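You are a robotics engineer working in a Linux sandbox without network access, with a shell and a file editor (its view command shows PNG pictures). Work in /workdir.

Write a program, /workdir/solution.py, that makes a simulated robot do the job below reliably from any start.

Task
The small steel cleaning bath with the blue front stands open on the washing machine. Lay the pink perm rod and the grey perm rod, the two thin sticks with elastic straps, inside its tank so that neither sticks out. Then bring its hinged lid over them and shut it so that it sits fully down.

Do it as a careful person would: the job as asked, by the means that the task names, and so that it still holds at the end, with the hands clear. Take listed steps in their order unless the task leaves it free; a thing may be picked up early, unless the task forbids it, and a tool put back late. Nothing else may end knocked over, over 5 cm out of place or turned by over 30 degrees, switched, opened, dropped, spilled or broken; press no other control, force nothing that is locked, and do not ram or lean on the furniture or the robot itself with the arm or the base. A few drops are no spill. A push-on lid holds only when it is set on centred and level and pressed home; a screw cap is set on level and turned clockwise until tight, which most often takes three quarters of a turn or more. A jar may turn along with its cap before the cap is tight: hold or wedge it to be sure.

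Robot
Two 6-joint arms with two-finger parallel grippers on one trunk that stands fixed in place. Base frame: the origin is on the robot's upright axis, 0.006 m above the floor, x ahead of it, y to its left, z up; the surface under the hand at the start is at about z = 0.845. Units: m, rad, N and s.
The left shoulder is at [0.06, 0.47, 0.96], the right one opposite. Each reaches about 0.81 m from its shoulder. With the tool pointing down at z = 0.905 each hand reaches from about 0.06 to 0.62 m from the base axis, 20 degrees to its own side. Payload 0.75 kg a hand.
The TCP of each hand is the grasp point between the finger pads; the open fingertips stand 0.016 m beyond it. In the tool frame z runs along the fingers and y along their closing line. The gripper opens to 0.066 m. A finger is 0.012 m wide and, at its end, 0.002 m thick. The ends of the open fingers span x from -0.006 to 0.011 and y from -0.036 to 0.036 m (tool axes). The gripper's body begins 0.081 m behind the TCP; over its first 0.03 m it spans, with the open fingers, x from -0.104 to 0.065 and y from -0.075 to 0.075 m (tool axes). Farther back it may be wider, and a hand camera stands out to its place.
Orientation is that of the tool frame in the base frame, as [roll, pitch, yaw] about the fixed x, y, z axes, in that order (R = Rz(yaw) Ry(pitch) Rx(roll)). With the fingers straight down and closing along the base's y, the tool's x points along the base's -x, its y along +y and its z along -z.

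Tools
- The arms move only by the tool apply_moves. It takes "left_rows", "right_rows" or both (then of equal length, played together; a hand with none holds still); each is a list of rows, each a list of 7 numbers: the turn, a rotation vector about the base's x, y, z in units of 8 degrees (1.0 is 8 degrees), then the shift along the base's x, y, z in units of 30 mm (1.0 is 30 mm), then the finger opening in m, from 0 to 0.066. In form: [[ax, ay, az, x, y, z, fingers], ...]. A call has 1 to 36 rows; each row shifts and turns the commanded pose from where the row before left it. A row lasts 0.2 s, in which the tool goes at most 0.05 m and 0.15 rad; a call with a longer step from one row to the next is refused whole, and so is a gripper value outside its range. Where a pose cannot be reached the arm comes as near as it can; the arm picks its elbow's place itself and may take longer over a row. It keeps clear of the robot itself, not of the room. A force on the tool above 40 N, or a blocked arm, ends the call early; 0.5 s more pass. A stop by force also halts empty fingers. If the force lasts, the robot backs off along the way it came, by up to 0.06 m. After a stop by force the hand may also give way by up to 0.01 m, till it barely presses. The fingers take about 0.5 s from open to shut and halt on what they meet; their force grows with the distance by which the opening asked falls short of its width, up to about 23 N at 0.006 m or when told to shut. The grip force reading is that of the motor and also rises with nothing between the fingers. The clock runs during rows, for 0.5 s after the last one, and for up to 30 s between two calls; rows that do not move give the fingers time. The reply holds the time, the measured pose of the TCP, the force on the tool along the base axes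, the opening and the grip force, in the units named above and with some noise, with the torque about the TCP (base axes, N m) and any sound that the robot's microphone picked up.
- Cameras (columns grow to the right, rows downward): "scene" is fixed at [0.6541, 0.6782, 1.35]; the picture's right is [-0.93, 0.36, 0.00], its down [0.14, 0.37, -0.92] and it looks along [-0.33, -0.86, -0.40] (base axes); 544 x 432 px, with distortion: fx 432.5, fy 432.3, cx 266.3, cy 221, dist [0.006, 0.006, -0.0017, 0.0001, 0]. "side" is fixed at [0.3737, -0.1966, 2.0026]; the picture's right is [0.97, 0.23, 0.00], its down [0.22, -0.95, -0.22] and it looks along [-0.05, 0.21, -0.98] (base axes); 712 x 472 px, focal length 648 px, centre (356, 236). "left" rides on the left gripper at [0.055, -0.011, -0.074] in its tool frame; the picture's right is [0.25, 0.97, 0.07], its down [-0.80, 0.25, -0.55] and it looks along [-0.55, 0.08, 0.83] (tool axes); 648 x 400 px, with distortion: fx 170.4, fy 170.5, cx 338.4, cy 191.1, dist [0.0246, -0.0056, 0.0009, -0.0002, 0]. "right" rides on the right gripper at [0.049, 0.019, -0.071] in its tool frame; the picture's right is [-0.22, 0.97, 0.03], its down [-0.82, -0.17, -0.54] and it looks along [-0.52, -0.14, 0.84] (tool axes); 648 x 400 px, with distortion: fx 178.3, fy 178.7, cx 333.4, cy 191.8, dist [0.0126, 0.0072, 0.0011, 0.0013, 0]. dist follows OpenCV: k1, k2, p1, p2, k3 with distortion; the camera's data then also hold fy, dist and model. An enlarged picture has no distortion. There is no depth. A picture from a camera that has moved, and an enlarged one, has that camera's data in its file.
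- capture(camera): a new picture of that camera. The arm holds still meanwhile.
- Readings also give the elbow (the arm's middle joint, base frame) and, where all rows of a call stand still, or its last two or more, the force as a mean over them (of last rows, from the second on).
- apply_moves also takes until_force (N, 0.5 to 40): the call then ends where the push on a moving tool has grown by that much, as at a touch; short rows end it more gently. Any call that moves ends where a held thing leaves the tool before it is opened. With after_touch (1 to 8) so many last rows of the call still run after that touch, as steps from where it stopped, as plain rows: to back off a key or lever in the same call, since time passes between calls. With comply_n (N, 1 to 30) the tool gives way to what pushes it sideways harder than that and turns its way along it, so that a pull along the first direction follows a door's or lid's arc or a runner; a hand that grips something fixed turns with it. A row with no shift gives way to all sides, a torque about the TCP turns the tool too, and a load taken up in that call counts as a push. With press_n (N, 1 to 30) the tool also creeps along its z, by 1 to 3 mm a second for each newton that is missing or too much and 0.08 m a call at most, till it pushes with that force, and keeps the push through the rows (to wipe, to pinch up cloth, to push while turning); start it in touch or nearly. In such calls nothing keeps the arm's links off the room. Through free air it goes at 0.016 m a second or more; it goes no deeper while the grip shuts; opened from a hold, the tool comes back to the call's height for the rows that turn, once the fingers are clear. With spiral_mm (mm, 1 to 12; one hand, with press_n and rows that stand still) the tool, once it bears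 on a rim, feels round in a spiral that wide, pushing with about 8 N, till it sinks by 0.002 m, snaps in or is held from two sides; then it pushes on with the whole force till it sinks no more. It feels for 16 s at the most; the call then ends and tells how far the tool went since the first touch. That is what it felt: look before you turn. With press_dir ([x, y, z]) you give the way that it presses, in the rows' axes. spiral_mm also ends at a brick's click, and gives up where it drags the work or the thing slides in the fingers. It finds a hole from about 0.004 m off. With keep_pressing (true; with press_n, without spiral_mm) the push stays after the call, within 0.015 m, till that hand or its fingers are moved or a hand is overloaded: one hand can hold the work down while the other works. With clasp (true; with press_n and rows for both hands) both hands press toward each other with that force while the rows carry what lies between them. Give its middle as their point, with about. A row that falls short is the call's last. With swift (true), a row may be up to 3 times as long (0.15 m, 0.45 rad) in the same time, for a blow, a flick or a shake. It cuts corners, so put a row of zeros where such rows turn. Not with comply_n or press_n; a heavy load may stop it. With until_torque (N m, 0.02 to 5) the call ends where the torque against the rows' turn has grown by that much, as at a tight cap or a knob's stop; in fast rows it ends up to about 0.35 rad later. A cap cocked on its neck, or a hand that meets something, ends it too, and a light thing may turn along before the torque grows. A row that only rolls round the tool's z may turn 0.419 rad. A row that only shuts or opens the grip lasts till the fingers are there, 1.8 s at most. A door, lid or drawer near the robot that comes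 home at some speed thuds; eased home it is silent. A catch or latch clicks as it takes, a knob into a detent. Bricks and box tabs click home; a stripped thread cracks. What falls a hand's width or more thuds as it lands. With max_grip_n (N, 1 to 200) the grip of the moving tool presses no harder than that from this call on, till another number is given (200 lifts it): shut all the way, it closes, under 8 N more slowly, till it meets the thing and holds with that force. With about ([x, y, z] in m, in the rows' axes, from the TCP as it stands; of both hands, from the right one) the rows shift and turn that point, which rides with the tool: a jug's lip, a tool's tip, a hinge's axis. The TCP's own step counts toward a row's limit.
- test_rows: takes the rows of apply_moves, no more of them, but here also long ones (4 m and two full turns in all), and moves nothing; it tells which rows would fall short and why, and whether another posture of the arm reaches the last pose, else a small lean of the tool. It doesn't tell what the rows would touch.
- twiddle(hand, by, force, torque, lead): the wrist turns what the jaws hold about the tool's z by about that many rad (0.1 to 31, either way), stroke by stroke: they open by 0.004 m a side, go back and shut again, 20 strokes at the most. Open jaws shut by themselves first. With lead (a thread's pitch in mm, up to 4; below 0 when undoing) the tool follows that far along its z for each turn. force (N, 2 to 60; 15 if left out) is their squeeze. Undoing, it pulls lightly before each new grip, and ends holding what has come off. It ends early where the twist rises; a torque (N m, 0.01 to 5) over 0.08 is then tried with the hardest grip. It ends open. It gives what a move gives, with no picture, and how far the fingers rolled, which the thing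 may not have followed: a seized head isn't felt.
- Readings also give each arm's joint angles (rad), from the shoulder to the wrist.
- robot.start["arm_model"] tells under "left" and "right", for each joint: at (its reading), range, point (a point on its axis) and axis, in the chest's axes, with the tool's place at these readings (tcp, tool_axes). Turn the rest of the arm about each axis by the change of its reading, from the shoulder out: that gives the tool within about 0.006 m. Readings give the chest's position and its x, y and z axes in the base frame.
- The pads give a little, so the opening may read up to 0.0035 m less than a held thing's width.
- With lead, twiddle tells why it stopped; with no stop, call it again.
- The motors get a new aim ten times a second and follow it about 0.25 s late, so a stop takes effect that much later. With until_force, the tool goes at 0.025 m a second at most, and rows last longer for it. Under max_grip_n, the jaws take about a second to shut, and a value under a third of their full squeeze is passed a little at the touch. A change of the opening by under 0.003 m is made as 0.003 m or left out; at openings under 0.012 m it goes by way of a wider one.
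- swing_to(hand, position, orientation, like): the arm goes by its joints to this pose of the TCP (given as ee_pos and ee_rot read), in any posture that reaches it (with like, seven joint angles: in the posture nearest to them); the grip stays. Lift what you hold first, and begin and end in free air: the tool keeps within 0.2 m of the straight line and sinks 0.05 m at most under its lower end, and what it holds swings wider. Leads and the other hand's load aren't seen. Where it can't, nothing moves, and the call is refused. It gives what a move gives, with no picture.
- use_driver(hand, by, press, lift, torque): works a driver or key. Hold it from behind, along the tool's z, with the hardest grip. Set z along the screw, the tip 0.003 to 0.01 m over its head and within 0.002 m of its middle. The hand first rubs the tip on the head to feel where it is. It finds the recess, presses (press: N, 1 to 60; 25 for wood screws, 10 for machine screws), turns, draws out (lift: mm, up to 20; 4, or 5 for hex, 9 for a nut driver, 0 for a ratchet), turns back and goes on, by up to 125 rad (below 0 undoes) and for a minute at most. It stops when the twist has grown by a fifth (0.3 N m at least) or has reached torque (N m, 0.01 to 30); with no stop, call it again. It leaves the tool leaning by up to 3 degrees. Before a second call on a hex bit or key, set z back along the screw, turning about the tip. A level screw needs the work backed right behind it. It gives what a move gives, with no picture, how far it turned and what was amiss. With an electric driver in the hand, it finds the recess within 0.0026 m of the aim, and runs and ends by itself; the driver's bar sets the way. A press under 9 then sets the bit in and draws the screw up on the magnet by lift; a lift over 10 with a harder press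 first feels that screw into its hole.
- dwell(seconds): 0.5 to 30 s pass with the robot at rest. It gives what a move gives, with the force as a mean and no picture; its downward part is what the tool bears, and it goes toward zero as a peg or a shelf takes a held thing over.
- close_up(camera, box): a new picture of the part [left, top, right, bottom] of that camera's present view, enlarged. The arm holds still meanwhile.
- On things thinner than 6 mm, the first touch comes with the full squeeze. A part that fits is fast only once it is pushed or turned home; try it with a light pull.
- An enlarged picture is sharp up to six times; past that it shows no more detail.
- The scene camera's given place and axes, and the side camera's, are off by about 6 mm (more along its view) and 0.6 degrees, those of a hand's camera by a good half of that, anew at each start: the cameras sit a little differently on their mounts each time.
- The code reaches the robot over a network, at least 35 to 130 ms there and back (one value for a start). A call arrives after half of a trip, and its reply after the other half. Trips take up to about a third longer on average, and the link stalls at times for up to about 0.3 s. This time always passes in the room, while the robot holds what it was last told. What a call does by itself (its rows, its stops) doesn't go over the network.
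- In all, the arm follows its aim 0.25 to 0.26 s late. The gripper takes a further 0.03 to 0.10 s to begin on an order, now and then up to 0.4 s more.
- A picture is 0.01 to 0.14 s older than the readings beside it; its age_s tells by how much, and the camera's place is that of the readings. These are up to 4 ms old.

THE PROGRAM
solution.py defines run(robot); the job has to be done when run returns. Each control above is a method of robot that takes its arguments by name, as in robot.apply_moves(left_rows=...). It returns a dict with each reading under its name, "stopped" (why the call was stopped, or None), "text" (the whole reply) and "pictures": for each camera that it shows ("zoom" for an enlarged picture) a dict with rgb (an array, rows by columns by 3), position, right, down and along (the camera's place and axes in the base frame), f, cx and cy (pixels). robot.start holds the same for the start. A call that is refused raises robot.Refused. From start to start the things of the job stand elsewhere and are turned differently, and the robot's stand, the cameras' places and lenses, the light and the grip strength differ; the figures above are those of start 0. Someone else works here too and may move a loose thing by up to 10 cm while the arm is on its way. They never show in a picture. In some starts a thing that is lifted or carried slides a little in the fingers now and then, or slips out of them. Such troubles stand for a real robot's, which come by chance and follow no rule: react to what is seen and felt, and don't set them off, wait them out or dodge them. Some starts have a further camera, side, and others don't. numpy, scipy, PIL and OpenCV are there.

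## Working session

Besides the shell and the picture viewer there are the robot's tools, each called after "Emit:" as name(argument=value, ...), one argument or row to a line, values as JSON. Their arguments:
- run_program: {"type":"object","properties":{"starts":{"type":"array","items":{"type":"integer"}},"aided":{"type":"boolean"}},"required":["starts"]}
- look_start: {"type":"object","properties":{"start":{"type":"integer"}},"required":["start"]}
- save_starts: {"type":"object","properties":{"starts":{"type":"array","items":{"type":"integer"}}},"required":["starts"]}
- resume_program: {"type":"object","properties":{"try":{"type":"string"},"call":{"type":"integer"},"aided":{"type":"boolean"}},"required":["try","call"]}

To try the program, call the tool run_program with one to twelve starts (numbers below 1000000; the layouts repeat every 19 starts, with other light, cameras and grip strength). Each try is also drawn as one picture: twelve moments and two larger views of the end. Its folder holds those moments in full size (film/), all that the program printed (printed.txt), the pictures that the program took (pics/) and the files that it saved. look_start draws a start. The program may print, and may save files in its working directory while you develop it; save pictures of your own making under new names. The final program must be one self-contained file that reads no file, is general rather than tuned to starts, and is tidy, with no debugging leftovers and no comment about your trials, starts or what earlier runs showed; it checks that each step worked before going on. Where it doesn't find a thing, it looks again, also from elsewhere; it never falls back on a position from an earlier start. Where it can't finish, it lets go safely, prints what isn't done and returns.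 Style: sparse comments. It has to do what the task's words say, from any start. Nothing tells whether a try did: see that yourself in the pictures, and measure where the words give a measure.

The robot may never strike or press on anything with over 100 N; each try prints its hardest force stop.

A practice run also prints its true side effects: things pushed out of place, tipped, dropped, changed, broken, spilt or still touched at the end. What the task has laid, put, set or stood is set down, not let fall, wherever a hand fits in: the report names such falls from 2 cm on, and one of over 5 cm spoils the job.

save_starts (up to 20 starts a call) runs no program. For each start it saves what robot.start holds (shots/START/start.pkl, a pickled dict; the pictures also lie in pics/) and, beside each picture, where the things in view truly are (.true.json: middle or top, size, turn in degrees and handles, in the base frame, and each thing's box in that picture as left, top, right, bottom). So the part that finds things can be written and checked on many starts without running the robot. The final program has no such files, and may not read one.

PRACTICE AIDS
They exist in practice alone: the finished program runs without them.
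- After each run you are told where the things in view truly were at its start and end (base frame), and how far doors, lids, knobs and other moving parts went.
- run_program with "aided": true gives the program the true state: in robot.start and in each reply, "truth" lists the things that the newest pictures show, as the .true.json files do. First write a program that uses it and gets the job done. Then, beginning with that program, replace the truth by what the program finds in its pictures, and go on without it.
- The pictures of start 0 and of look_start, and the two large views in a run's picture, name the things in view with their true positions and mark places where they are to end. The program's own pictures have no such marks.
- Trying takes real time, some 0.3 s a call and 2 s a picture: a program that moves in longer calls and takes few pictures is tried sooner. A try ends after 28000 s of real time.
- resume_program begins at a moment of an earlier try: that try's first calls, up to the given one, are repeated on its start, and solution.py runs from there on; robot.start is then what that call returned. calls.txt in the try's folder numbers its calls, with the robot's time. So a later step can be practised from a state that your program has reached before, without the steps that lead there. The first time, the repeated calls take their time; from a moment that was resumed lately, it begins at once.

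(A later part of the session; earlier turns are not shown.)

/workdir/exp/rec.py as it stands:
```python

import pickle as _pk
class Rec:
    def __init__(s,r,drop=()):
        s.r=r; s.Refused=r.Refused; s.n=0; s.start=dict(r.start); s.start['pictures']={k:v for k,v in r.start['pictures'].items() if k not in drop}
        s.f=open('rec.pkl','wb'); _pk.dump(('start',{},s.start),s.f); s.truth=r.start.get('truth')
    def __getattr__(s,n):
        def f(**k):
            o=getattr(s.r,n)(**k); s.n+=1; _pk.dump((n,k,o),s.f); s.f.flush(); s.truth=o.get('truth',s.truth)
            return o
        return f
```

```bash
cd /workdir; cat src/6_job.py
```

```text
# ---------------------------------------------------------------- the job

MAX_ROUNDS, MAX_SETBACKS = 14, 7
SHUT, HALF_OPEN, OPEN = np.radians([2, 46, 69])
FAINT_ROD, SURE_ROD = {"pink": 0.2, "grey": 0.42}, {"pink": 0.4, "grey": 0.56}
SEARCH_SPOTS = [(0.42, 0.22), (0.62, 0.18), (0.33, 0.04), (0.45, 0.38), (0.66, 0.02), (0.66, 0.36)]
NO_LOAD = np.zeros((0, 3))
NARROW_BERTH, WIDE_BERTH = 0.04, 0.1


def note(*words):
    pass


def lookout(arm, point=None):
    """A high posture that faces a point, or straight ahead."""
    ahead = X if point is None else point - arm.model.shoulder
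    return np.array([arm.model.sense * np.arctan2(ahead[1], ahead[0]), -0.35, 1.25, 0, 1.9, 0])


def raise_arm(arm, point=None):
    arm.follow(np.linspace(arm.joints, lookout(arm, point), 15), 0.04)


class Job:
    def __init__(self, robot):
        self.rig = Rig(robot)
        self.scene = None
        self.surveyed = False
        self.overviews = {}
        self.busy = None  # the arm that is over the top
        self.held = None  # the grip in which it holds a rod
        self.transfers = {}  # by colour, the last one begun
        self.released = set()  # colours let go inside the tank

    @property
    def bath(self):
        return self.scene.bath

    # ---- getting about

    def nearest_arm(self, point):
        return min(self.rig.arms, key=lambda arm: norm(point - arm.model.shoulder))

    def other_arm(self, arm):
        return next(other for other in self.rig.arms if other is not arm)

    def engage(self, arm):
        """Only one arm at a time is over the top."""
        if self.busy not in (None, arm):
            self.busy.follow(plan_route(self.busy, self.scene, lookout(self.busy), NO_LOAD)[0], 0.04)
            if self.busy.opening < WIDE_OPEN:
                self.busy.set_opening(WIDE_OPEN)
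        self.busy = arm

    def travel(self, arm, pose, load=NO_LOAD, berth=-np.inf):
        """Go to a pose, or as far toward it as leaves the hand that berth. Look at the bath before getting near it."""
        self.engage(arm)
        if np.abs(arm.joints_for(*pose) - arm.joints).max() > 0.35:
            arm.leave_posture()
        postures, room = plan_route(arm, self.scene, arm.joints_for(*pose), load)
        if room.min() < min(room[0], room[-1], 0.02) - 0.012:
            raise Setback(f"the {arm.name} arm finds no clear way")
        pause, end = (max([0, *np.flatnonzero(room > least)]) for least in (WIDE_BERTH, berth))
        if pause:
            arm.follow(postures[:pause + 1])
        if end > pause:
            self.watch_bath()
            arm.follow(postures[pause:end + 1])

    def back_off(self):
        """After a setback: free the hand, keep a rod that it holds, and see where the bath is."""
        arm = self.busy
        if arm:
            if self.held and not arm.holds_rod:
                self.held = None
                arm.set_opening(np.clip(arm.gap + 0.008, RELEASE_GAP, WIDE_OPEN))
            place, axes = arm.true_pose
            if place[2] < self.bath.z + 0.3:
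                arm.rise(0.045 * (Z - axes[:, 2]))
            if not self.held:
                self.engage(None)
        if self.surveyed:
            self.follow_bath()

    def persist(self, step, *arguments):
        """Repeat a step till it reports success."""
        setbacks, troubled = 0, False
        for _ in range(MAX_ROUNDS):
            try:
                if troubled:
                    self.back_off()
                troubled = False
                if setbacks >= MAX_SETBACKS:
                    break
                if step(*arguments):
                    return True
            except (Setback, self.rig.robot.Refused) as setback:
                print("Setback:", setback)
                note("SETBACK", setback)
                setbacks, troubled = setbacks + getattr(setback, "weight", 1), True
        return False

    # ---- the bath

    def place_bath(self, bath, views):
        self.scene, self.overviews = Scene(bath), {}
        self.map_top(*views)

    def find_bath(self):
        """Find the bath from afar. The hands look too where one camera is all there is, or in doubt."""
        views = [camera.look() for camera in self.rig.fixed_cameras]
        found = len(views) > 1 and not self.scene and locate_bath(views)
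        if not found:
            for arm in self.rig.arms:
                raise_arm(arm, LIKELY_BATH.top)
                views.append(arm.camera.look(LIKELY_BATH.top, 0.3))
                raise_arm(arm)
            found = locate_bath(views)
        if not found:
            raise NotFound("the bath is not to be seen")
        note("bath", found[0], [edge_match(found[0], view) for view in found[1]])
        self.place_bath(*found)

    def survey(self):
        """Find the bath, then fit it and all cameras to each other by close views."""
        self.busy = None
        for camera in self.rig.fixed_cameras:
            camera.forget()
        for arm in self.rig.arms:
            arm.forget()
            raise_arm(arm)
        self.find_bath()
        views = [camera.look(self.bath.top, 0.22) for camera in self.rig.fixed_cameras]
        for arm in self.rig.arms:
            self.travel(arm, plan_look(arm, self.scene, self.bath.top, distances=(0.34, 0.5)))
            views.append(arm.camera.look(self.bath.top, 0.28))
        bath, views = refine_bath([self.bath], views) or (self.bath, views)
        note("bath", bath, [edge_match(bath, view) for view in views])
        if not all(shows_bath(view, bath) for view in views if view.camera.arm):
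            raise Setback("the hands do not see the bath where it should be")
        for k, view in enumerate(views):
            if view.camera.arm:
                view.camera.arm.calibrate(view, bath.top)
            else:
                view.camera.learn(view)
                views[k] = self.overviews[view.camera.name].fixed(view.fix)
        self.place_bath(bath, views)
        self.surveyed = True
        return True

    def bath_has_moved(self):
        views = [self.rig.fixed_cameras[-1].look(self.bath.top, 0.3)]
        stayed, fitted = fit_bath(self.bath, views, self.bath, SAME_BATH, (3, 3, 2, 2))
        note("watch", *edge_match(stayed, *fitted))
        if edge_match(stayed, *fitted)[0] > 0.65:
            return False
        found, refitted = track_bath(self.bath, views)
        note("track", found, evidence(found, refitted), evidence(stayed, fitted))
        gain = evidence(found, refitted) - max(evidence(stayed, fitted), 0)
        return gain > 0.15 and found.shift_from(self.bath) > 0.008

    def watch_bath(self):
        if self.surveyed and self.bath_has_moved():
            raise Setback("the bath is not where it was")

    def follow_bath(self, *hand_views):
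        """Find the bath anew if it has been moved, and measure its lid."""
        if self.bath_has_moved():
            views = [camera.look() for camera in self.rig.fixed_cameras]
            self.place_bath(*track_bath(self.bath, views))
        views = [camera.look(self.bath.top, 0.2) for camera in self.rig.fixed_cameras]
        self.scene.bath = measure_lid(self.bath, [*views, *hand_views])
        note("follow", self.bath)

    def sight_bath(self, arm, point=None, radius=0.18):
        """Learn the hand's error from how its camera sees the bath. Returns the view, or None if it doesn't fit."""
        view = arm.camera.look(self.bath.top if point is None else point, radius)
        bath, view = register(self.bath, view)
        note("register", arm.name, *edge_match(bath, view), np.degrees(view.fix[:3]), view.fix[3:] * 1e3)
        if not shows_bath(view, bath):
            return None
        if norm(view.fix / view.slack) > 2.5:
            self.watch_bath()
        arm.calibrate(view, self.bath.top)
        note("zeros", np.degrees(arm.zeros), arm.base_shift * 1e3)
        return view

    def check_bath(self, arm):
        view = self.sight_bath(arm)
        if not view:
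            raise Setback(f"the {arm.name} hand does not see the bath where it should be")
        return view

    def map_top(self, *views):
        self.overviews.update({view.camera.name: view for view in views})
        views = list(self.overviews.values())
        self.scene.mugs = find_mugs(views, self.bath)
        self.scene.unfit = cloud(find_unfit(views, self.bath) + ROD_HEIGHT * Z)
        note("mugs", self.scene.mugs)

    # ---- finding the rods

    def search_views(self):
        self.engage(None)
        for camera in reversed(self.rig.fixed_cameras):
            view = camera.look()
            self.map_top(view)
            yield view, vec(0.5, 0, self.bath.z + ROD_HEIGHT), 0.45
        for (x, y), side in itertools.product(SEARCH_SPOTS, (1, -1)):
            spot = vec(x, side * y, self.bath.z + ROD_HEIGHT)
            arm = self.nearest_arm(spot)
            self.travel(arm, plan_look(arm, self.scene, spot, distances=(0.42, 0.55)))
            yield arm.camera.look(spot, 0.2), spot, 0.25

    def sight_rod(self, camera, rod, radius=0.14, reach=0.075):
        """Look closely for a rod near where it should be."""
        view = camera.look(rod.middle, radius)
        for seen in search_rod(view, self.bath, rod.colour, rod.middle, reach):
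            note("spot", camera.name, seen)
            if seen.match < FAINT_ROD[rod.colour]:
                break
            if rod.colour == "pink" or lies_on_top(view, self.bath, seen):
                return Sighting(view, seen, 0.018 if camera.arm else 0.006)
        return None

    def sight_rod_again(self, rod, earlier):
        """Look at a rod with the nearer hand, from another side than in the earlier sightings."""
        arm = self.nearest_arm(rod.middle)
        self.travel(arm, plan_look(arm, self.scene, rod.middle, earlier))
        overview = self.sight_bath(arm, (rod.middle + self.bath.top) / 2, 0.3)
        if overview:
            self.map_top(overview)
        sighting = self.sight_rod(arm.camera, rod)
        if not sighting or abs(wrap(sighting.rod.yaw - rod.yaw, np.pi)) > 0.4:
            return None
        return replace(sighting, doubt=0.008) if overview else sighting

    def find_rod(self, colour):
        """Two sightings that agree on where the rod lies."""
        doubtful = []
        for view, centre, reach in self.search_views():
            firsts = []
            for guess in search_rod(view, self.bath, colour, centre, reach):
                if guess.match > FAINT_ROD[colour] and not any(first.rod.match > 0.7 for first in firsts):
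                    firsts += filter(None, [self.sight_rod(view.camera, guess, reach=0.03)])
            for first in sorted(firsts, key=lambda sighting: -sighting.rod.match)[:2]:
                second = self.sight_rod_again(first.rod, [view.origin] if view.camera.arm else [])
                if second and merged([first, second]).match > SURE_ROD[colour]:
                    return [first, second]
                if second and colour not in self.released:
                    doubtful.append([first, second])
        return max(doubtful, key=lambda pair: merged(pair).match, default=None)

    def map_cord(self, sightings):
        """Map the cord round a rod, from up to two more sides where it is near."""
        rod, eyes = merged(sightings), [sighting.view.origin for sighting in sightings]
        while True:
            self.scene.cord = cloud(find_cord([sighting.aligned(rod.middle) for sighting in sightings], self.bath, rod))
            note("cord", self.scene.cord.n, cloud_distance(self.scene.cord, rod.points, 1).min())
            if len(eyes) == 4 or norm((self.scene.cord.data - rod.middle)[:, :2]).min() > 0.07:
                return
            sightings = [*sightings, *filter(None, [self.sight_rod_again(rod, eyes)])]
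            eyes.append(self.busy.lens_pose[0])

    def tank_views(self, spot):
        if self.busy:
            yield self.sight_bath(self.busy)
        eyes = []
        for arm in sorted(self.rig.arms * 2, key=lambda arm: arm is not self.busy):
            self.travel(arm, plan_look(arm, self.scene, spot, eyes, (0.24, 0.45)))
            view = self.check_bath(arm)
            eyes.append(view.origin)
            yield view

    def see_in_tank(self, colour):
        """Whether the rod is seen afloat with both ends within the tank's walls."""
        middle = self.bath.foot + FLOAT_LEVEL * Z
        spot = vec(*self.transfers[colour].middle[:2], middle[2])
        for view in filter(None, self.tank_views((spot + middle) / 2)):
            for centre, reach in ((spot, 0.02), (middle, 0.07)):
                for rod in search_rod(view, self.bath, colour, centre, reach):
                    note("in tank", rod, spot)
                    if rod.match > 0.44 and tank_room(self.bath.to_own(rod.points)).min() > 0:
                        self.scene.laid = cloud(rod.points)
                        return True
        return False

    # ---- moving the rods

    def next_transfer(self, colour, arm, price, least):
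        handed_over = colour in self.transfers and not self.transfers[colour].into_tank and not self.held
        return plan_transfer(arm, self.other_arm(arm), self.scene, price, least, not handed_over)

    def choose_transfer(self, rod):
        plans = []
        for arm in self.rig.arms:
            if norm((rod.middle - arm.model.shoulder)[:2]) < 0.78:
                price, least = grip_prices(arm, self.scene, rod)
                if least < TOO_HARD:
                    plans.append(self.next_transfer(rod.colour, arm, price, least))
        plans = [plan for plan in plans if plan.cost < TOO_HARD]
        if not plans:
            raise Setback(f"neither arm can take the {rod.colour} rod to the tank")
        return min(plans, key=lambda plan: plan.cost)

    def line_up(self, arm, rod, grip):
        """Bring the hand over the rod by its own camera, and return the reach down to it."""
        _, yaw, lean = plan_grasp(arm, self.scene, rod, grip)
        grasp = reach_for(grip, rod.middle, yaw, lean)
        self.travel(arm, grasp.hover)
        for tolerance in (0.04, 0.018, 0.012):
            arm.settle(*grasp.hover)
            sighting = self.sight_rod(arm.camera, rod, 0.085, 0.04)
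            miss = norm(sighting.rod.middle - rod.middle) if sighting else np.inf
            if miss > tolerance or abs(wrap(sighting.rod.yaw - yaw, np.pi)) > 0.25:
                raise Setback(f"the {rod.colour} rod is not where it was")
            note("hover off", (sighting.rod.middle - rod.middle) * 1e3, np.degrees(wrap(sighting.rod.yaw - yaw, np.pi)), "lean", np.degrees(lean), "fix", sighting.aligned(rod.middle).fix[3:] * 1e3)
            arm.camera.learn(sighting.aligned(rod.middle))
            yaw += wrap(sighting.rod.yaw - yaw, np.pi)
            grasp = reach_for(grip, rod.middle, yaw, lean)
            if miss < 0.006:
                break
        return grasp

    def pick_up(self, rod, arm, grip):
        grasp = self.line_up(arm, rod, grip)
        self.watch_bath()
        self.scene.failed_reaches.append(grasp)
        arm.set_opening(GRASP_GAP)
        tip_drop = abs(grasp.axes[2, 1]) * GRASP_GAP / 2  # of the lower fingertip, when the hand leans
        left = arm.lower(grasp, 0.018 - tip_drop) - tip_drop
        note("touch", left)
        if left > 0.022:
            raise Setback(f"the fingers do not get down to the {rod.colour} rod")
        self.held = grip
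        arm.set_opening(0, 0.7 * tip_drop)
        note("gap", arm.gap)
        if not arm.holds_rod:
            raise Setback(f"the {rod.colour} rod is not between the fingers")
        self.scene.failed_reaches.pop()
        slide = plan_slide(arm, self.scene, grasp, grip)
        if slide.any():
            note("slide", slide)
            arm.rise(slide + 0.004 * Z)
        arm.rise(1.3 * grasp.lift)

    def lay_down(self, plan):
        arm, drop = plan.arm, plan.drop
        if plan.into_tank:
            self.travel(arm, drop.hover, plan.grip.points, NARROW_BERTH)
            self.sight_bath(arm)
        self.travel(arm, drop.hover, plan.grip.points)
        arm.settle(*drop.hover)
        self.scene.failed_reaches.append(drop)
        if plan.into_tank:
            self.check_bath(arm)
        if not arm.holds_rod:
            raise Setback("the rod has slipped out")
        left = arm.lower(drop, 0 if plan.into_tank else 0.025)
        note("drop left", left, (arm.true_pose[0] - drop.place) * 1e3, "gap", arm.gap)
        if left > 0.02:
            raise Setback("the rod does not get down to its place")
        self.scene.failed_reaches.pop()
        arm.set_opening(RELEASE_GAP)
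        self.held = None
        arm.rise(drop.lift)
        arm.set_opening(WIDE_OPEN)

    def stow(self, colour):
        """Bring a rod one move nearer to lying in the tank, and tell whether it does."""
        if self.bath.lid < OPEN:
            raise NotFound("there is no way into the tank past its lid")
        if self.held:
            plan = self.next_transfer(colour, self.busy, self.held.change_cost, 0)
        elif colour in self.transfers and self.transfers[colour].into_tank and self.see_in_tank(colour):
            return True
        elif sightings := self.find_rod(colour):
            self.released.discard(colour)
            self.map_cord(sightings)
            note("rod", merged(sightings))
            plan = self.choose_transfer(merged(sightings))
            self.pick_up(merged(sightings), plan.arm, plan.grip)
        elif colour in self.released:
            print(f"The {colour} rod was let go inside the tank. It can't be made out there, but lies nowhere else.")
            return True
        else:
            raise NotFound(f"the {colour} rod is not to be seen")
        self.transfers[colour] = plan
        self.lay_down(plan)
        if plan.into_tank:
            self.released.add(colour)
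        return False

    def clear_hands(self):
        """Set down what is still held and take the arms away."""
        if self.held:
            self.lay_down(plan_onto_top(self.busy, self.scene, self.held.change_cost))
        self.engage(None)
        return True

    # ---- the lid

    def push_lid(self):
        """Push the lid part of the way, or home, and tell whether it is seen to be fully down."""
        end = HALF_OPEN if self.bath.lid > OPEN else 0
        cost, arm, poses = cheapest(plan_stroke(arm, self.scene, end) for arm in self.rig.arms)
        note("stroke", arm.name, cost)
        if cost > TOO_HARD:
            raise Setback("neither arm can reach the lid")
        self.travel(arm, plan_look(arm, self.scene, self.bath.top))
        self.check_bath(arm)
        arm.set_opening(0)
        self.travel(arm, poses[0])
        arm.settle(*poses[0])
        self.watch_bath()
        for pose in poses[1:-2]:
            arm.steer(*pose)
        if end:
            arm.steer(*poses[-2])
        else:
            arm.lower(Reach(*poses[-2], 0.02 * Z), 0.03, 0.01)
            note("lid left", arm.true_pose[0][2] - poses[-2][0][2])
        arm.rise(poses[-1][0] - poses[-2][0])
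        self.scene.bath = replace(self.bath, lid=end)
        hand_views = []
        if end == 0:
            self.travel(arm, plan_look(arm, self.scene, self.bath.top + 0.01 * Z, [self.bath.top + Z]))
            hand_views += filter(None, [self.sight_bath(arm)])
        self.engage(None)
        self.follow_bath(*hand_views)
        if self.bath.lid > (OPEN if end else SHUT):
            raise Setback(f"the lid still stands at {np.degrees(self.bath.lid):.0f} degrees")
        return end == 0


def run(robot):
    job = Job(robot)
    outside = ["pink", "grey"]
    if job.persist(job.survey):
        for colour in ("pink", "grey"):
            if job.persist(job.stow, colour):
                outside.remove(colour)
            elif not job.persist(job.clear_hands):
                break
        if not outside and not job.persist(job.stow, "pink"):  # it has to be there still
            outside.append("pink")
    shut = not outside and job.persist(job.push_lid)
    if not job.persist(job.clear_hands):
        print("Not done: the hands are not clear.")
    for colour in outside:
        print(f"Not done: the {colour} rod is not in the tank.")
    print("Both rods lie in the tank and the lid is shut." if shut else "Not done: the lid is not fully shut.")
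```

```bash
cd /workdir; cat build.sh; cat mont.py; python - <<'E'
from PIL import Image
import glob
d='runs/019_start972852/'
fs=[d+'pics/091_zoom.png',d+'pics/110_zoom.png',d+'film/06_251s.png',d+'pics/137_side.png',d+'pics/138_zoom.png',d+'pics/140_zoom.png']
W=640
ims=[Image.open(f).convert('RGB') for f in fs]
ims=[i.resize((W,int(i.height*W/i.width))) for i in ims]
H=max(i.height for i in ims)
o=Image.new('RGB',(W*3,H*2))
for k,i in enumerate(ims): o.paste(i,(k%3*W,k//3*H))
o.save('v/a.png')
E
```

```text
#!/bin/bash
# dev build: ./build.sh [side] ["rod slip bath"]  (camera to hide, faults to fake)
cd /workdir; (cat src/*.py exp/rec.py exp/fault.py; echo "DROP=('$1',); FAULTS='$2'"; cat exp/wrap.py) > solution.py; python -m py_compile solution.py
import pickle,sys,os,cv2,numpy as np
def mont(ims,cols,path,labels=None):
    h=max(i.shape[0] for i in ims);w=max(i.shape[1] for i in ims)
    rows=(len(ims)+cols-1)//cols
    M=np.zeros((rows*h,cols*w,3),np.uint8)
    for k,i in enumerate(ims):
        i=np.ascontiguousarray(i).copy()
        if labels: cv2.putText(i,str(labels[k]),(4,18),0,.6,(255,255,0),2)
        M[k//cols*h:k//cols*h+i.shape[0],k%cols*w:k%cols*w+i.shape[1]]=i
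    cv2.imwrite(path,M[...,::-1])
if __name__=='__main__':
    S=sorted(map(int,os.listdir('shots')))
    D={s:pickle.load(open(f'shots/{s}/start.pkl','rb')) for s in S}
    for c in('scene','side'):
        for j in range(2):
            ss=S[1:][j*9:j*9+9]
            mont([D[s]['pictures'][c]['rgb'] for s in ss],3,f'v/{c}{j}.png',ss)
```

View /workdir/v/a.png

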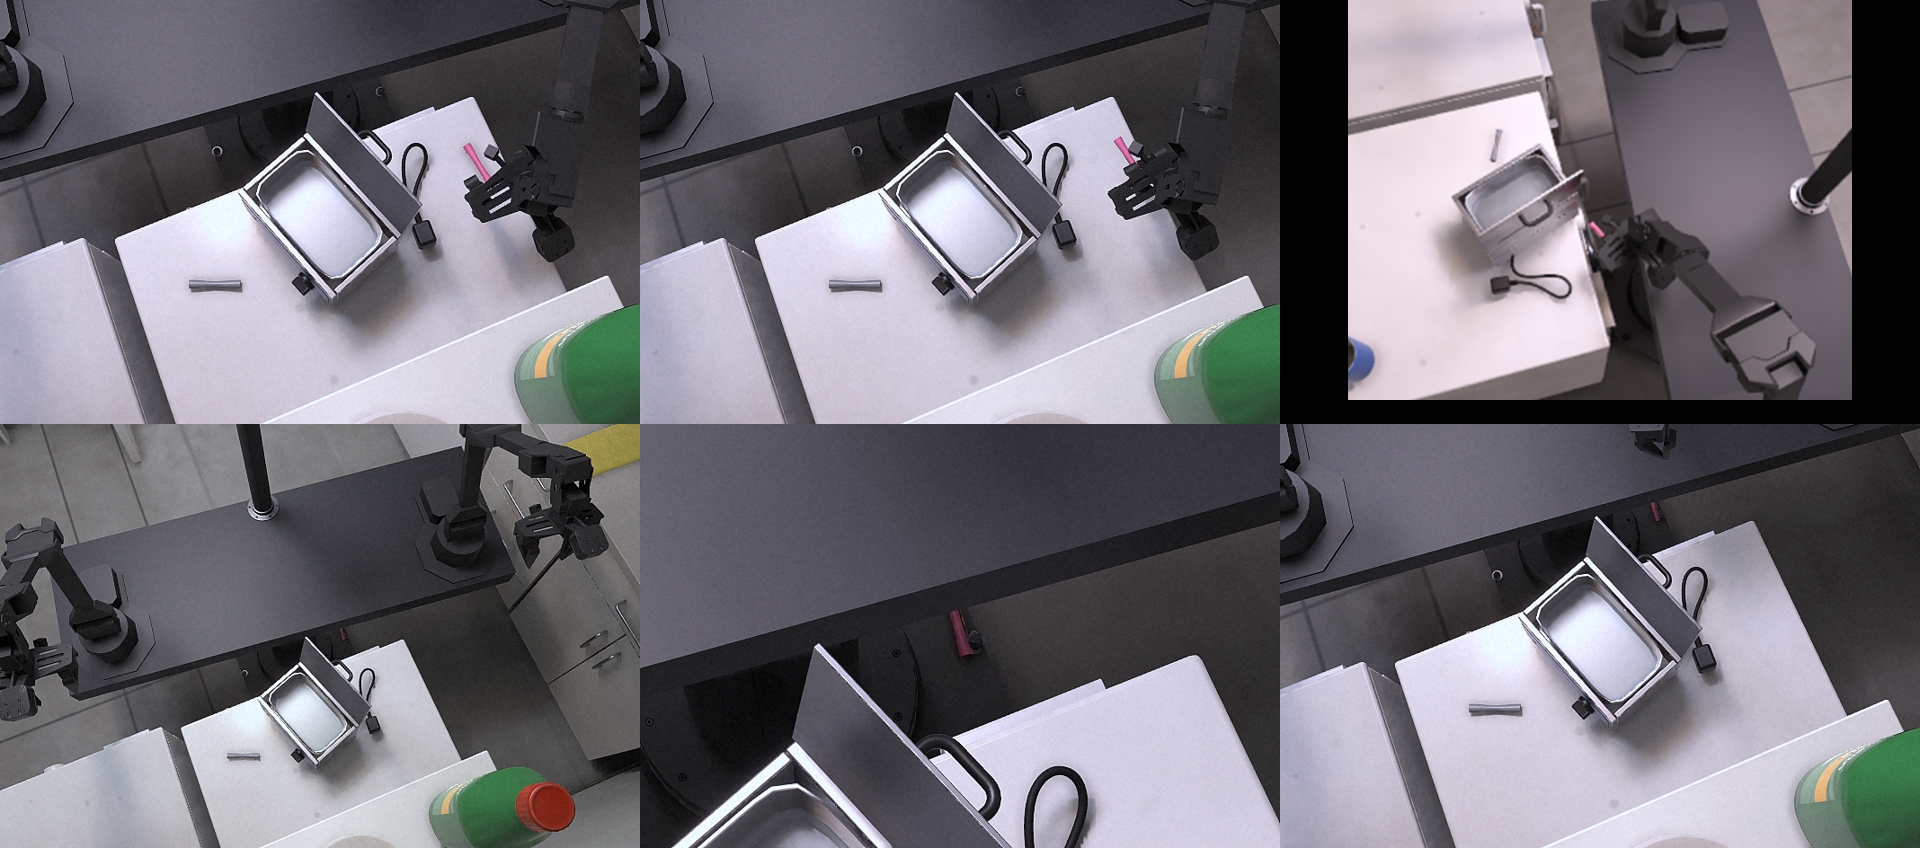

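```bash
cd /workdir; ./build.sh; cat src/4_plan.py
```

```text
# ---------------------------------------------------------------- planning

TOP_HOVER, TANK_HOVER, GRASP_GAP, RELEASE_GAP = 0.05, 0.08, 0.036, 0.02
GRIP_OFFSETS, GRIP_PITCHES = np.linspace(-0.027, 0.027, 7), np.radians(np.arange(-54, 55, 6))
EASY, TOO_HARD = 4.0, 30.0


def cloud(*points):
    return cKDTree(np.vstack([np.zeros((1, 3)), *points]))


def cloud_distance(tree, points, limit):
    return np.minimum(tree.query(points, distance_upper_bound=limit)[0], limit)


class Scene:
    """What is known of the work top."""

    def __init__(self, bath):
        self.bath = bath
        self.mugs = []
        self.cord = cloud()  # with its plug
        self.unfit = cloud()  # where no rod may be laid
        self.laid = cloud()  # rods in the tank
        self.failed_reaches = []

    def surroundings_distance(self, points):
        mugs = [corner_distance(norm((points - foot)[..., :2]) - 0.047, points[..., 2] - foot[2] - 0.1)
                for foot in self.mugs]
        return reduce(np.minimum, mugs, WORK_AREA[0][1] - 0.06 - points[..., 0])

    def distance(self, points):
        return reduce(np.minimum, [self.bath.body_distance(points), self.bath.lid_distance(points),
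                                   self.surroundings_distance(points)])


@dataclass(frozen=True)
class Grip:
    """How a rod sits in the fingers: how far from its middle they hold it, and how they are tipped along it."""
    offset: float
    pitch: float

    @property
    def direction(self):
        return vec(-np.cos(self.pitch), 0, -np.sin(self.pitch))

    @property
    def middle(self):
        depth = (ROD_HEIGHT - 0.006 * np.abs(np.sin(self.pitch))) / np.cos(self.pitch)
        return TIP - scaled(depth, Z) - scaled(self.offset, self.direction)

    @property
    def points(self):
        return rod_points(self.middle, self.direction)

    @property
    def cost(self):
        return 0.6 * self.pitch ** 2 + (self.offset / 0.032) ** 2

    def change_cost(self, other):
        return 2000 * np.abs(other.offset - self.offset) + 100 * np.abs(other.pitch - self.pitch)


@dataclass(frozen=True)
class Reach:
    """A true pose of the tool and the straight way from there to its hover."""
    place: np.ndarray
    axes: np.ndarray
    lift: np.ndarray

    @property
    def hover(self):
        return self.place + self.lift, self.axes

    def path(self, count):
        return self.place + np.multiply.outer(np.linspace(0, 1, count), self.lift), self.axes


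@dataclass(frozen=True)
class Transfer:
    cost: float
    arm: "Arm"
    grip: Grip
    drop: Reach
    into_tank: bool

    @property
    def middle(self):
        return self.drop.place + self.drop.axes @ self.grip.middle


def reach_for(grip, middle, yaw, lean, tilt=0.0, slant=0.5, height=TOP_HOVER):
    """The reach for a lying rod. lean turns the tool round the rod, tilt raises one end of the rod,
    slant bends the way up toward the tool's own direction."""
    axes = about(Z, yaw) @ about(Y, tilt) @ about(X, lean) @ about(Y, np.pi + grip.pitch)
    place = middle - np.einsum("...ij,...j", axes, grip.middle)
    way = scaled(1 - slant, Z) - scaled(slant, axes[..., 2])
    return Reach(place, axes, height * way / np.maximum(way[..., 2:], 0.3))


def posture_cost(arm, scene, joints):
    return 1.5 * arm.model.strain(joints) + crowding(scene.distance(arm.model.links(joints)[1]).min(-1), 0.05, 0.075)


def reach_cost(arm, scene, reach, gap):
    path = reach.path(2 + int(reach.lift[..., 2].max() / 0.06))
    points = posed(*path, arm.shape(gap))
    palm_height = points[0, :, FINGER_POINTS:, 2].min(-1) - scene.bath.z
    repeats = sum(np.exp(-(norm(reach.place - failed.place) / 0.03) ** 2
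                         - (norm((reach.axes - failed.axes) @ Z) / 0.35) ** 2) for failed in scene.failed_reaches)
    room = scene.distance(points).min(-1)
    return (3 * crowding(room.min(0), 0.008, 0.026) + 2 * crowding(room[-1], 0.016, 0.04) + 2 * repeats
            + crowding(palm_height, 0.015, 0.035) + posture_cost(arm, scene, arm.joints_for(*path)).max(0))


def cord_cost(arm, scene, reach):
    """The price of brushing the cord or the plug, and a far higher one of catching them in the grip."""
    brushed = 1 - cloud_distance(scene.cord, posed(*reach.path(2), arm.shape(GRASP_GAP)), 0.01) / 0.01
    local = (scene.cord.data[::1 + scene.cord.n // 400] - reach.place[:, None]) @ reach.axes
    between = corner_distance(np.abs(local[..., 0] - TIP[0]) - 0.007 - 0.35 * (TIP[2] - local[..., 2]),
                              np.abs(local[..., 1]) - GRASP_GAP / 2, np.abs(local[..., 2] + 0.03) - 0.046)
    caught = np.clip(1 - between.min(-1) / 0.012, 0, 1.5)
    return 1.5 * brushed.max((0, -1)) + 0.05 * brushed.sum((0, -1)) + 5 * caught ** 2


def grasp_cost(arm, scene, grip, middle, yaw, lean):
    reach = reach_for(grip, middle, yaw, lean)
    return grip.cost + 7 * lean ** 2 + reach_cost(arm, scene, reach, GRASP_GAP) + cord_cost(arm, scene, reach)


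def plan_grasp(arm, scene, rod, grip):
    """Cost, yaw and lean of the best way to take the rod in that grip."""
    options = grid([rod.yaw, rod.yaw + np.pi], np.radians([-30, -22, -14, -7, 0, 7, 14, 22, 30]))
    costs = grasp_cost(arm, scene, grip, rod.middle, *options.T)
    return costs.min(), *options[costs.argmin()]


def grip_prices(arm, scene, rod):
    """A function that tells what it costs to take the rod in a grip, and the least of these costs."""
    table = np.array([[plan_grasp(arm, scene, rod, Grip(offset, pitch))[0] for pitch in GRIP_PITCHES]
                      for offset in GRIP_OFFSETS])
    between = RegularGridInterpolator((GRIP_OFFSETS, GRIP_PITCHES), table)
    return lambda grip: between(vec(grip.offset, grip.pitch)), table.min()


def plan_into_tank(arm, scene, price):
    bath = scene.bath

    def unpack(offset, pitch, along, across, yaw, lean, tilt, slant):
        level = np.maximum(FLOAT_LEVEL + 0.004, TANK_FLOOR + ROD_HEIGHT + ROD_HALF * np.abs(np.sin(tilt)))
        grip, spot = Grip(offset, pitch), bath.to_base(vec(along, across, level))
        drop = reach_for(grip, spot, bath.yaw + yaw, lean, tilt, slant, TANK_HOVER)
        return grip, drop, 5 * tilt ** 2 + 0.2 * slant ** 2

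    def cost(*numbers):
        grip, drop, extra = unpack(*numbers)
        rod = posed(*drop.path(6), grip.points)
        toward_lid = bath.to_own(drop.place - 0.085 * drop.axes[..., 2])[:, 1]
        return (price(grip) + extra + reach_cost(arm, scene, drop, RELEASE_GAP) + crowding(-toward_lid, -0.04, -0.03)
                + 2 * crowding(bath.body_distance(rod).min((0, -1)) - ROD_END, 0.004, 0.02)
                + 1.5 * (1 - cloud_distance(scene.laid, rod[0], 0.024).min(-1) / 0.024))

    total, numbers = cheapest(
        minimise(cost, [GRIP_OFFSETS[[0, -1]], GRIP_PITCHES[[0, -1]], (-0.06, 0.06), (-0.035, 0.035),
                        (yaw - 0.55, yaw + 0.55), (-0.9, 0.9), (-0.55, 0.55), (0, 1)], rounds=60)
        for yaw in np.arange(-4, 4) * np.pi / 4)
    return Transfer(total, arm, *unpack(*numbers)[:2], True)


def plan_onto_top(arm, scene, price, onward=None):
    """Lay the rod on a free spot of the top, where the other arm can take it for an onward transfer."""
    def unpack(offset, pitch, x, y, yaw, lean):
        grip, spot = Grip(offset, pitch), vec(x, y, scene.bath.z + ROD_HEIGHT)
        return grip, reach_for(grip, spot, yaw, lean), spot

    def cost(flip, other_lean, *numbers):
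        grip, drop, spot = unpack(*numbers)
        yaw, lean = numbers[4:]
        free = cloud_distance(scene.unfit, rod_points(spot, heading(yaw)), 0.06).min(-1)
        total = price(grip) + lean ** 2 + reach_cost(arm, scene, drop, GRASP_GAP) + 2 * crowding(free, 0.025, 0.06)
        if onward:
            total += grasp_cost(onward.arm, scene, onward.grip, spot, yaw + flip, other_lean) - onward.grip.cost
            total += onward.cost + 1
        return total

    total, numbers = cheapest(
        minimise(cost, [(flip, flip), (-0.52, 0.52), GRIP_OFFSETS[[0, -1]], GRIP_PITCHES[[0, -1]],
                        (0.25, 0.65), (-0.2, 0.2), (yaw - 0.9, yaw + 0.9), (-0.7, 0.7)])
        for flip in (0, np.pi) for yaw in np.arange(4) * np.pi / 2)
    return Transfer(total, arm, *unpack(*numbers[2:])[:2], False)


def plan_transfer(arm, other, scene, price, least, may_hand_over):
    """The best next move for a rod: into the tank, or to where the other arm can take it there."""
    plans = [plan_into_tank(arm, scene, price)]
    if plans[0].cost > (least + EASY if may_hand_over else TOO_HARD):
        onward = plan_into_tank(other, scene, lambda grip: 2 * grip.cost)
        if least + onward.cost + 1 < plans[0].cost:
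            plans.append(plan_onto_top(arm, scene, price, onward))
    return min(plans, key=lambda plan: plan.cost)


def cheapest(results):
    return min(results, key=lambda result: result[0])


def plan_slide(arm, scene, grasp, grip):
    """The level shift that draws the grasped rod clear of the cord before it is lifted."""
    shifts = grid(*[np.linspace(-0.08, 0.08, 17)] * 2, [0])
    places = grasp.place + np.concatenate([np.linspace(0 * shifts, shifts, 5)[1:],
                                           np.linspace(shifts, shifts + 2.5 * grasp.lift, 12)[1:]])
    hand = posed(places[1::2], grasp.axes, arm.shape(0.01)[::2])
    snag = 1 - cloud_distance(scene.cord, posed(places, grasp.axes, grip.points), 0.026).min((0, -1)) / 0.026
    brush = 1 - cloud_distance(scene.cord, hand, 0.012).min(-1) / 0.012
    costs = (12 * norm(shifts) + 10 * snag ** 2 + 3 * brush.mean(0)
             + crowding(scene.distance(hand).min((0, -1)), 0.0, 0.012)
             + 0.3 * posture_cost(arm, scene, arm.joints_for(places[3:9], grasp.axes)).max(0))
    return shifts[costs.argmin()] * (snag[len(shifts) // 2] > 0)


def plan_route(arm, scene, goal, load):
    """Postures from the present one to the goal, and the hand's room at each."""
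    start = arm.joints
    steps = np.linspace(0, 1, 25)[:, None]

    def trace(bulges, stride):
        early, late = np.split(vec(*bulges)[..., None, :], 2, -1)
        detour = 8 * steps * (1 - steps) * (early * (1 - steps) ** 2 + late * steps ** 2)
        joints = start + steps * (goal - start) + detour
        place, axes = arm.true_pose_at(joints)
        return joints, place, posed(place, axes, np.vstack([arm.shape(arm.gap)[::stride], load]))

    def cost(*bulges):
        joints, place, points = trace(bulges, 3)
        room, height = scene.distance(points).min(-1), points[..., 2].min(-1) - scene.bath.z
        to_ends = [norm(place - place[:, [end]]) for end in (0, -1)]
        wanted_room = np.minimum(room[:, :1] + 0.4 * to_ends[0], room[:, -1:] + 0.4 * to_ends[1]).clip(max=0.045)
        aside = [norm((place - place[:, [end]])[..., :2]) for end in (0, -1)]
        wanted_height = np.minimum(height[:, :1] + 1.5 * aside[0], height[:, -1:] + 1.5 * aside[1]).clip(max=0.14)
        return (3 * norm(np.diff(points[:, :, ::25], axis=1)).sum(1).mean(-1) + 0.2 * norm(vec(*bulges)) ** 2
                + crowding(room - wanted_room, -0.012, 0).max(1) + crowding(height - wanted_height, -0.03, 0).max(1)
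                + 0.4 * posture_cost(arm, scene, joints[:, 1::2]).mean(1))

    bulges = np.zeros(12)
    if np.abs(goal - start).max() > 0.12:
        _, bulges = minimise(cost, np.outer([0.3, 0.5, 0.5, 0.4, 0.5, 0.6] * 2, (-1, 1)), size=30, rounds=50)
    joints, _, points = trace(bulges, 1)
    return joints, scene.distance(points).min(-1)


def plan_look(arm, scene, target, eyes=(), distances=(0.3, 0.5)):
    """A true pose clear of all things from which the hand's camera sees the target, from another side than eyes."""
    def pose(forward, sideways, roll, distance):
        axes = turn(vec(forward, sideways, 0)) @ about(Z, roll) @ about(Y, np.pi)
        return target - np.einsum("...ij,...j", axes, arm.lens + scaled(distance, SIGHT)), axes

    def cost(*numbers):
        place, axes = pose(*numbers)
        joints, points = arm.joints_for(place, axes), posed(place, axes, arm.shape(WIDE_OPEN)[::3])
        sight, lens = axes @ SIGHT, place + axes @ arm.lens
        blocked = scene.bath.hides(target + grid(*[(-0.025, 0.025)] * 2, [0.005]), lens[:, None], 0)
        bath_aside = np.einsum("...i,...ij", unit(scene.bath.top - lens) - sight, axes) * (1.6, 0.8, 0.8)
        return (posture_cost(arm, scene, joints) + crowding(scene.distance(points).min(-1), 0.05, 0.08)
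                + crowding(points[..., 2].min(-1) - scene.bath.z, 0.15, 0.18) + 3 * blocked.mean(-1)
                + 2 * (1 + sight[:, 2]) + 0.1 * joints[:, 5] ** 2 + 2 * (numbers[3] - distances[0])
                + norm(bath_aside) ** 2
                + sum(2 * np.clip(1 - norm(sight - unit(target - eye)) / 0.7, 0, 1) for eye in eyes))

    return pose(*minimise(cost, [(-1.1, 1.1), (-1.1, 1.1), (-np.pi, np.pi), distances], size=30, rounds=30)[1])


def plan_stroke(arm, scene, end):
    """Cost and true poses for shut fingertips that push the lid's outside round its hinge to the angle end.
    The first pose leads in and the last leads away."""
    bath, shape = scene.bath, arm.shape(0)
    angles = np.pad(np.linspace(bath.lid, end, 7), 1, "edge")[:, None]
    standoff = np.pad(np.full(7, 0.002), 1, constant_values=0.035)[:, None]
    wanted = np.minimum(0.35 * norm(shape - TIP) - 0.006, 0.03)

    def poses(across, radius, forward, sideways, roll, more_forward, more_sideways):
        swing = vec(forward + (angles - end) * more_forward, sideways + (angles - end) * more_sideways, 0)
        axes = turn(swing) @ about(Z, roll) @ about(Y, np.pi)
        touch = bath.to_base(HINGE + np.einsum("...ij,...j", about(-X, angles), vec(across, -radius, standoff)))
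        return touch - axes @ TIP, axes

    def cost(across, radius, *attitude):
        place, axes = poses(across, radius, *attitude)
        points, joints = posed(place, axes, shape), arm.joints_for(place, axes)
        forearm = arm.model.links(joints)[1]
        forearm_room = np.minimum(bath.lid_distance(forearm, angles), bath.body_distance(forearm)).min(-1)
        room = np.minimum(bath.body_distance(points[..., FINGER_POINTS:, :]).min(-1),
                          scene.surroundings_distance(points).min(-1))
        return ((1.5 * arm.model.strain(joints) + crowding(forearm_room, 0.05, 0.075) + crowding(room, 0.015, 0.035)
                 + 2 * crowding((bath.lid_distance(points, angles) - wanted).min(-1), -0.012, 0)).max(0)
                + crowding(np.minimum(0.101 - np.abs(across), 0.137 - radius), 0.016, 0.034) + 10 * (0.12 - radius)
                + 0.5 * norm(vec(*attitude[3:])) ** 2 + (end == 0) * (1 + axes[-1, :, 2, 2]))

    bounds = [(0.07, 0.12), (-1.4, 1.4), (-1.4, 1.4), (-np.pi, np.pi), (-0.7, 0.7), (-0.7, 0.7)]
    total, numbers = cheapest(minimise(cost, [side, *bounds], size=30) for side in ((-0.084, -0.055), (0.055, 0.084)))
    place, axes = poses(*numbers[:, None])
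    return total, arm, list(zip(place[:, 0], axes[:, 0]))
```

```bash
cd /workdir; grep -n "^def \|^class " src/1_robot.py src/2*.py src/3*.py; awk '/^def find_unfit/,/^def find_cord/' src/3*.py | head -120
```

```text
src/1_robot.py:21:class Setback(Exception):
src/1_robot.py:26:class NotFound(Setback):
src/1_robot.py:33:def turn(vector):
src/1_robot.py:38:def about(axis, angle):
src/1_robot.py:42:def turn_vector(matrix):
src/1_robot.py:46:def inverse(matrix):
src/1_robot.py:50:def norm(vector):
src/1_robot.py:54:def unit(vector):
src/1_robot.py:58:def vec(*parts):
src/1_robot.py:62:def scaled(factors, vectors):
src/1_robot.py:66:def posed(place, axes, points):
src/1_robot.py:71:def grid(*axes):
src/1_robot.py:75:def wrap(angle, period=2 * np.pi):
src/1_robot.py:79:def corner_distance(*beyond):
src/1_robot.py:84:def box_distance(points, centre, half):
src/1_robot.py:88:def crowding(room, least, plenty):
src/1_robot.py:94:def minimise(cost, bounds, size=50, rounds=50):
src/1_robot.py:113:def peaks(places, scores, spacing, count):
src/1_robot.py:124:def loft(*sections, spacing=0.014):
src/1_robot.py:145:class Kinematics:
src/2_bath.py:6:class View:
src/2_bath.py:98:def outline(*paths, spacing=0.012):
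src/2_bath.py:109:def ring(corners, z):
src/2_bath.py:127:class Bath:
src/2_bath.py:209:def tank_room(own):
src/2_bath.py:221:def direction_bins(strokes):
src/2_bath.py:225:def edge_match(bath, view):
src/2_bath.py:236:def shows_bath(view, bath):
src/2_bath.py:241:def nearest_edges(bath, view, reach):
src/2_bath.py:259:def fit_bath(bath, views, prior=LIKELY_BATH, doubt=ANY_BATH, reaches=(8, 6, 5, 4, 3, 2, 2, 1.5)):
src/2_bath.py:282:def search_bath(view, like=LIKELY_BATH, reach=0.5):
src/2_bath.py:309:def register(bath, view, sweep=0.15):
src/2_bath.py:333:def evidence(bath, views):
src/2_bath.py:342:def refine_bath(guesses, views):
src/2_bath.py:351:def locate_bath(views):
src/2_bath.py:357:def measure_lid(bath, views):
src/2_bath.py:365:def track_bath(bath, views):
src/3_rods.py:10:class Rod:
src/3_rods.py:22:def heading(yaw):
src/3_rods.py:26:def rod_points(middle, direction):
src/3_rods.py:31:def backdrop(view, bath, point, radius):
src/3_rods.py:40:def colour_match(view, bath, colour, point, radius):
src/3_rods.py:55:def rod_match(view, bath, hue, middle, yaw, half):
src/3_rods.py:84:def fit_rod(view, bath, hue, rod):
src/3_rods.py:100:def search_rod(view, bath, colour, centre, reach):
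src/3_rods.py:125:def lies_on_top(view, bath, rod):
src/3_rods.py:134:class Sighting:
src/3_rods.py:150:def merged(sightings):
src/3_rods.py:160:def find_cord(views, bath, rod):
src/3_rods.py:178:def find_mugs(views, bath):
src/3_rods.py:193:def find_unfit(views, bath):
def find_unfit(views, bath):
    """Points at the height of the top where it is not seen to be bare."""
    points = grid(np.arange(0.15, 0.75, 0.006), np.arange(-0.32, 0.32, 0.006), [bath.z])
    bare, marked = np.zeros((2, len(points)), bool)
    for view in views:
        pixels = view.project(points)
        seen = bath.leaves_seen(view, points, 0.008)
        odd = np.abs(view.pick(view.tone, pixels) - backdrop(view, bath, bath.foot, 0.17)).max(-1) > 0.5
        bare, marked = bare | seen, marked | seen & odd
    return points[marked | ~bare]
```

Emit:
run_program(
  starts=[972852],
)

```text
start 972852: the program ran to its end; ended at 940 s after 445 calls; force stops 0; side effects: none; picture: runs/020_start972852/film.png
truly, at the start (base frame, m): perm rod middle [0.392, 0.205, 0.864], turned 19.0 degrees; ultrasonic bath middle [0.412, -0.042, 0.918], turned 26.0 degrees; perm rod middle [0.449, -0.217, 0.864], turned 74.0 degrees; ultrasonic bath lid middle [0.379, 0.027, 1.053], turned to 100.0 degrees (shut 0.0, open 100.0); ultrasonic bath timer middle [0.49, -0.089, 0.911], turned to 0.0 degrees (shut 0.0, open 240.0); washer program dial middle [0.294, -0.047, 0.783], turned to -0.0 degrees (shut 0.0, open 315.0); ultrasonic bath cord middle [0.39, 0.105, 0.878]
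truly, at the end (base frame, m): perm rod middle [0.311, 0.029, 0.863], turned 98.0 degrees; ultrasonic bath middle [0.412, -0.042, 0.918], turned 26.0 degrees; perm rod middle [0.386, -0.034, 0.948], turned 24.0 degrees; ultrasonic bath lid middle [0.379, 0.027, 1.053], turned to 100.0 degrees (shut 0.0, open 100.0)
truly, parts that move: ultrasonic bath lid turns from 0 (shut) to 100 (open) degrees: 100 at the start, 100 to 100 on the way, 100 at the end; ultrasonic bath timer turns from 0 (shut) to 240 (open) degrees: 0 at the start, 0 to 0 on the way, 0 at the end; washer program dial turns from 0 (shut) to 315 (open) degrees: -0 at the start, -0 to -0 on the way, -0 at the end; washer soap drawer slides from 0 (shut) to 200 (open) mm: 0 at the start, 0 to 0 on the way, 0 at the end; washer door turns from 0 (shut) to 130 (open) degrees: 0 at the start, 0 to 0 on the way, 0 at the end; washer power button slides from 0 (shut) to 2 (open) mm: -0 at the start, -0 to -0 on the way, -0 at the end; tumble dryer water tank slides from 0 (shut) to 200 (open) mm: 0 at the start, 0 to 0 on the way, 0 at the end; washer start button slides from 0 (shut) to 2 (open) mm: -0 at the start, -0 to -0 on the way, -0 at the end
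Setback: the pink rod is not between the fingers
Setback: the pink rod is not between the fingers
Setback: the pink rod is not between the fingers
Setback: the pink rod is not between the fingers
Setback: the pink rod is not between the fingers
Setback: the pink rod is not between the fingers
Setback: the pink rod is not between the fingers
Not done: the pink rod is not in the tank.
Not done: the lid is not fully shut.
```

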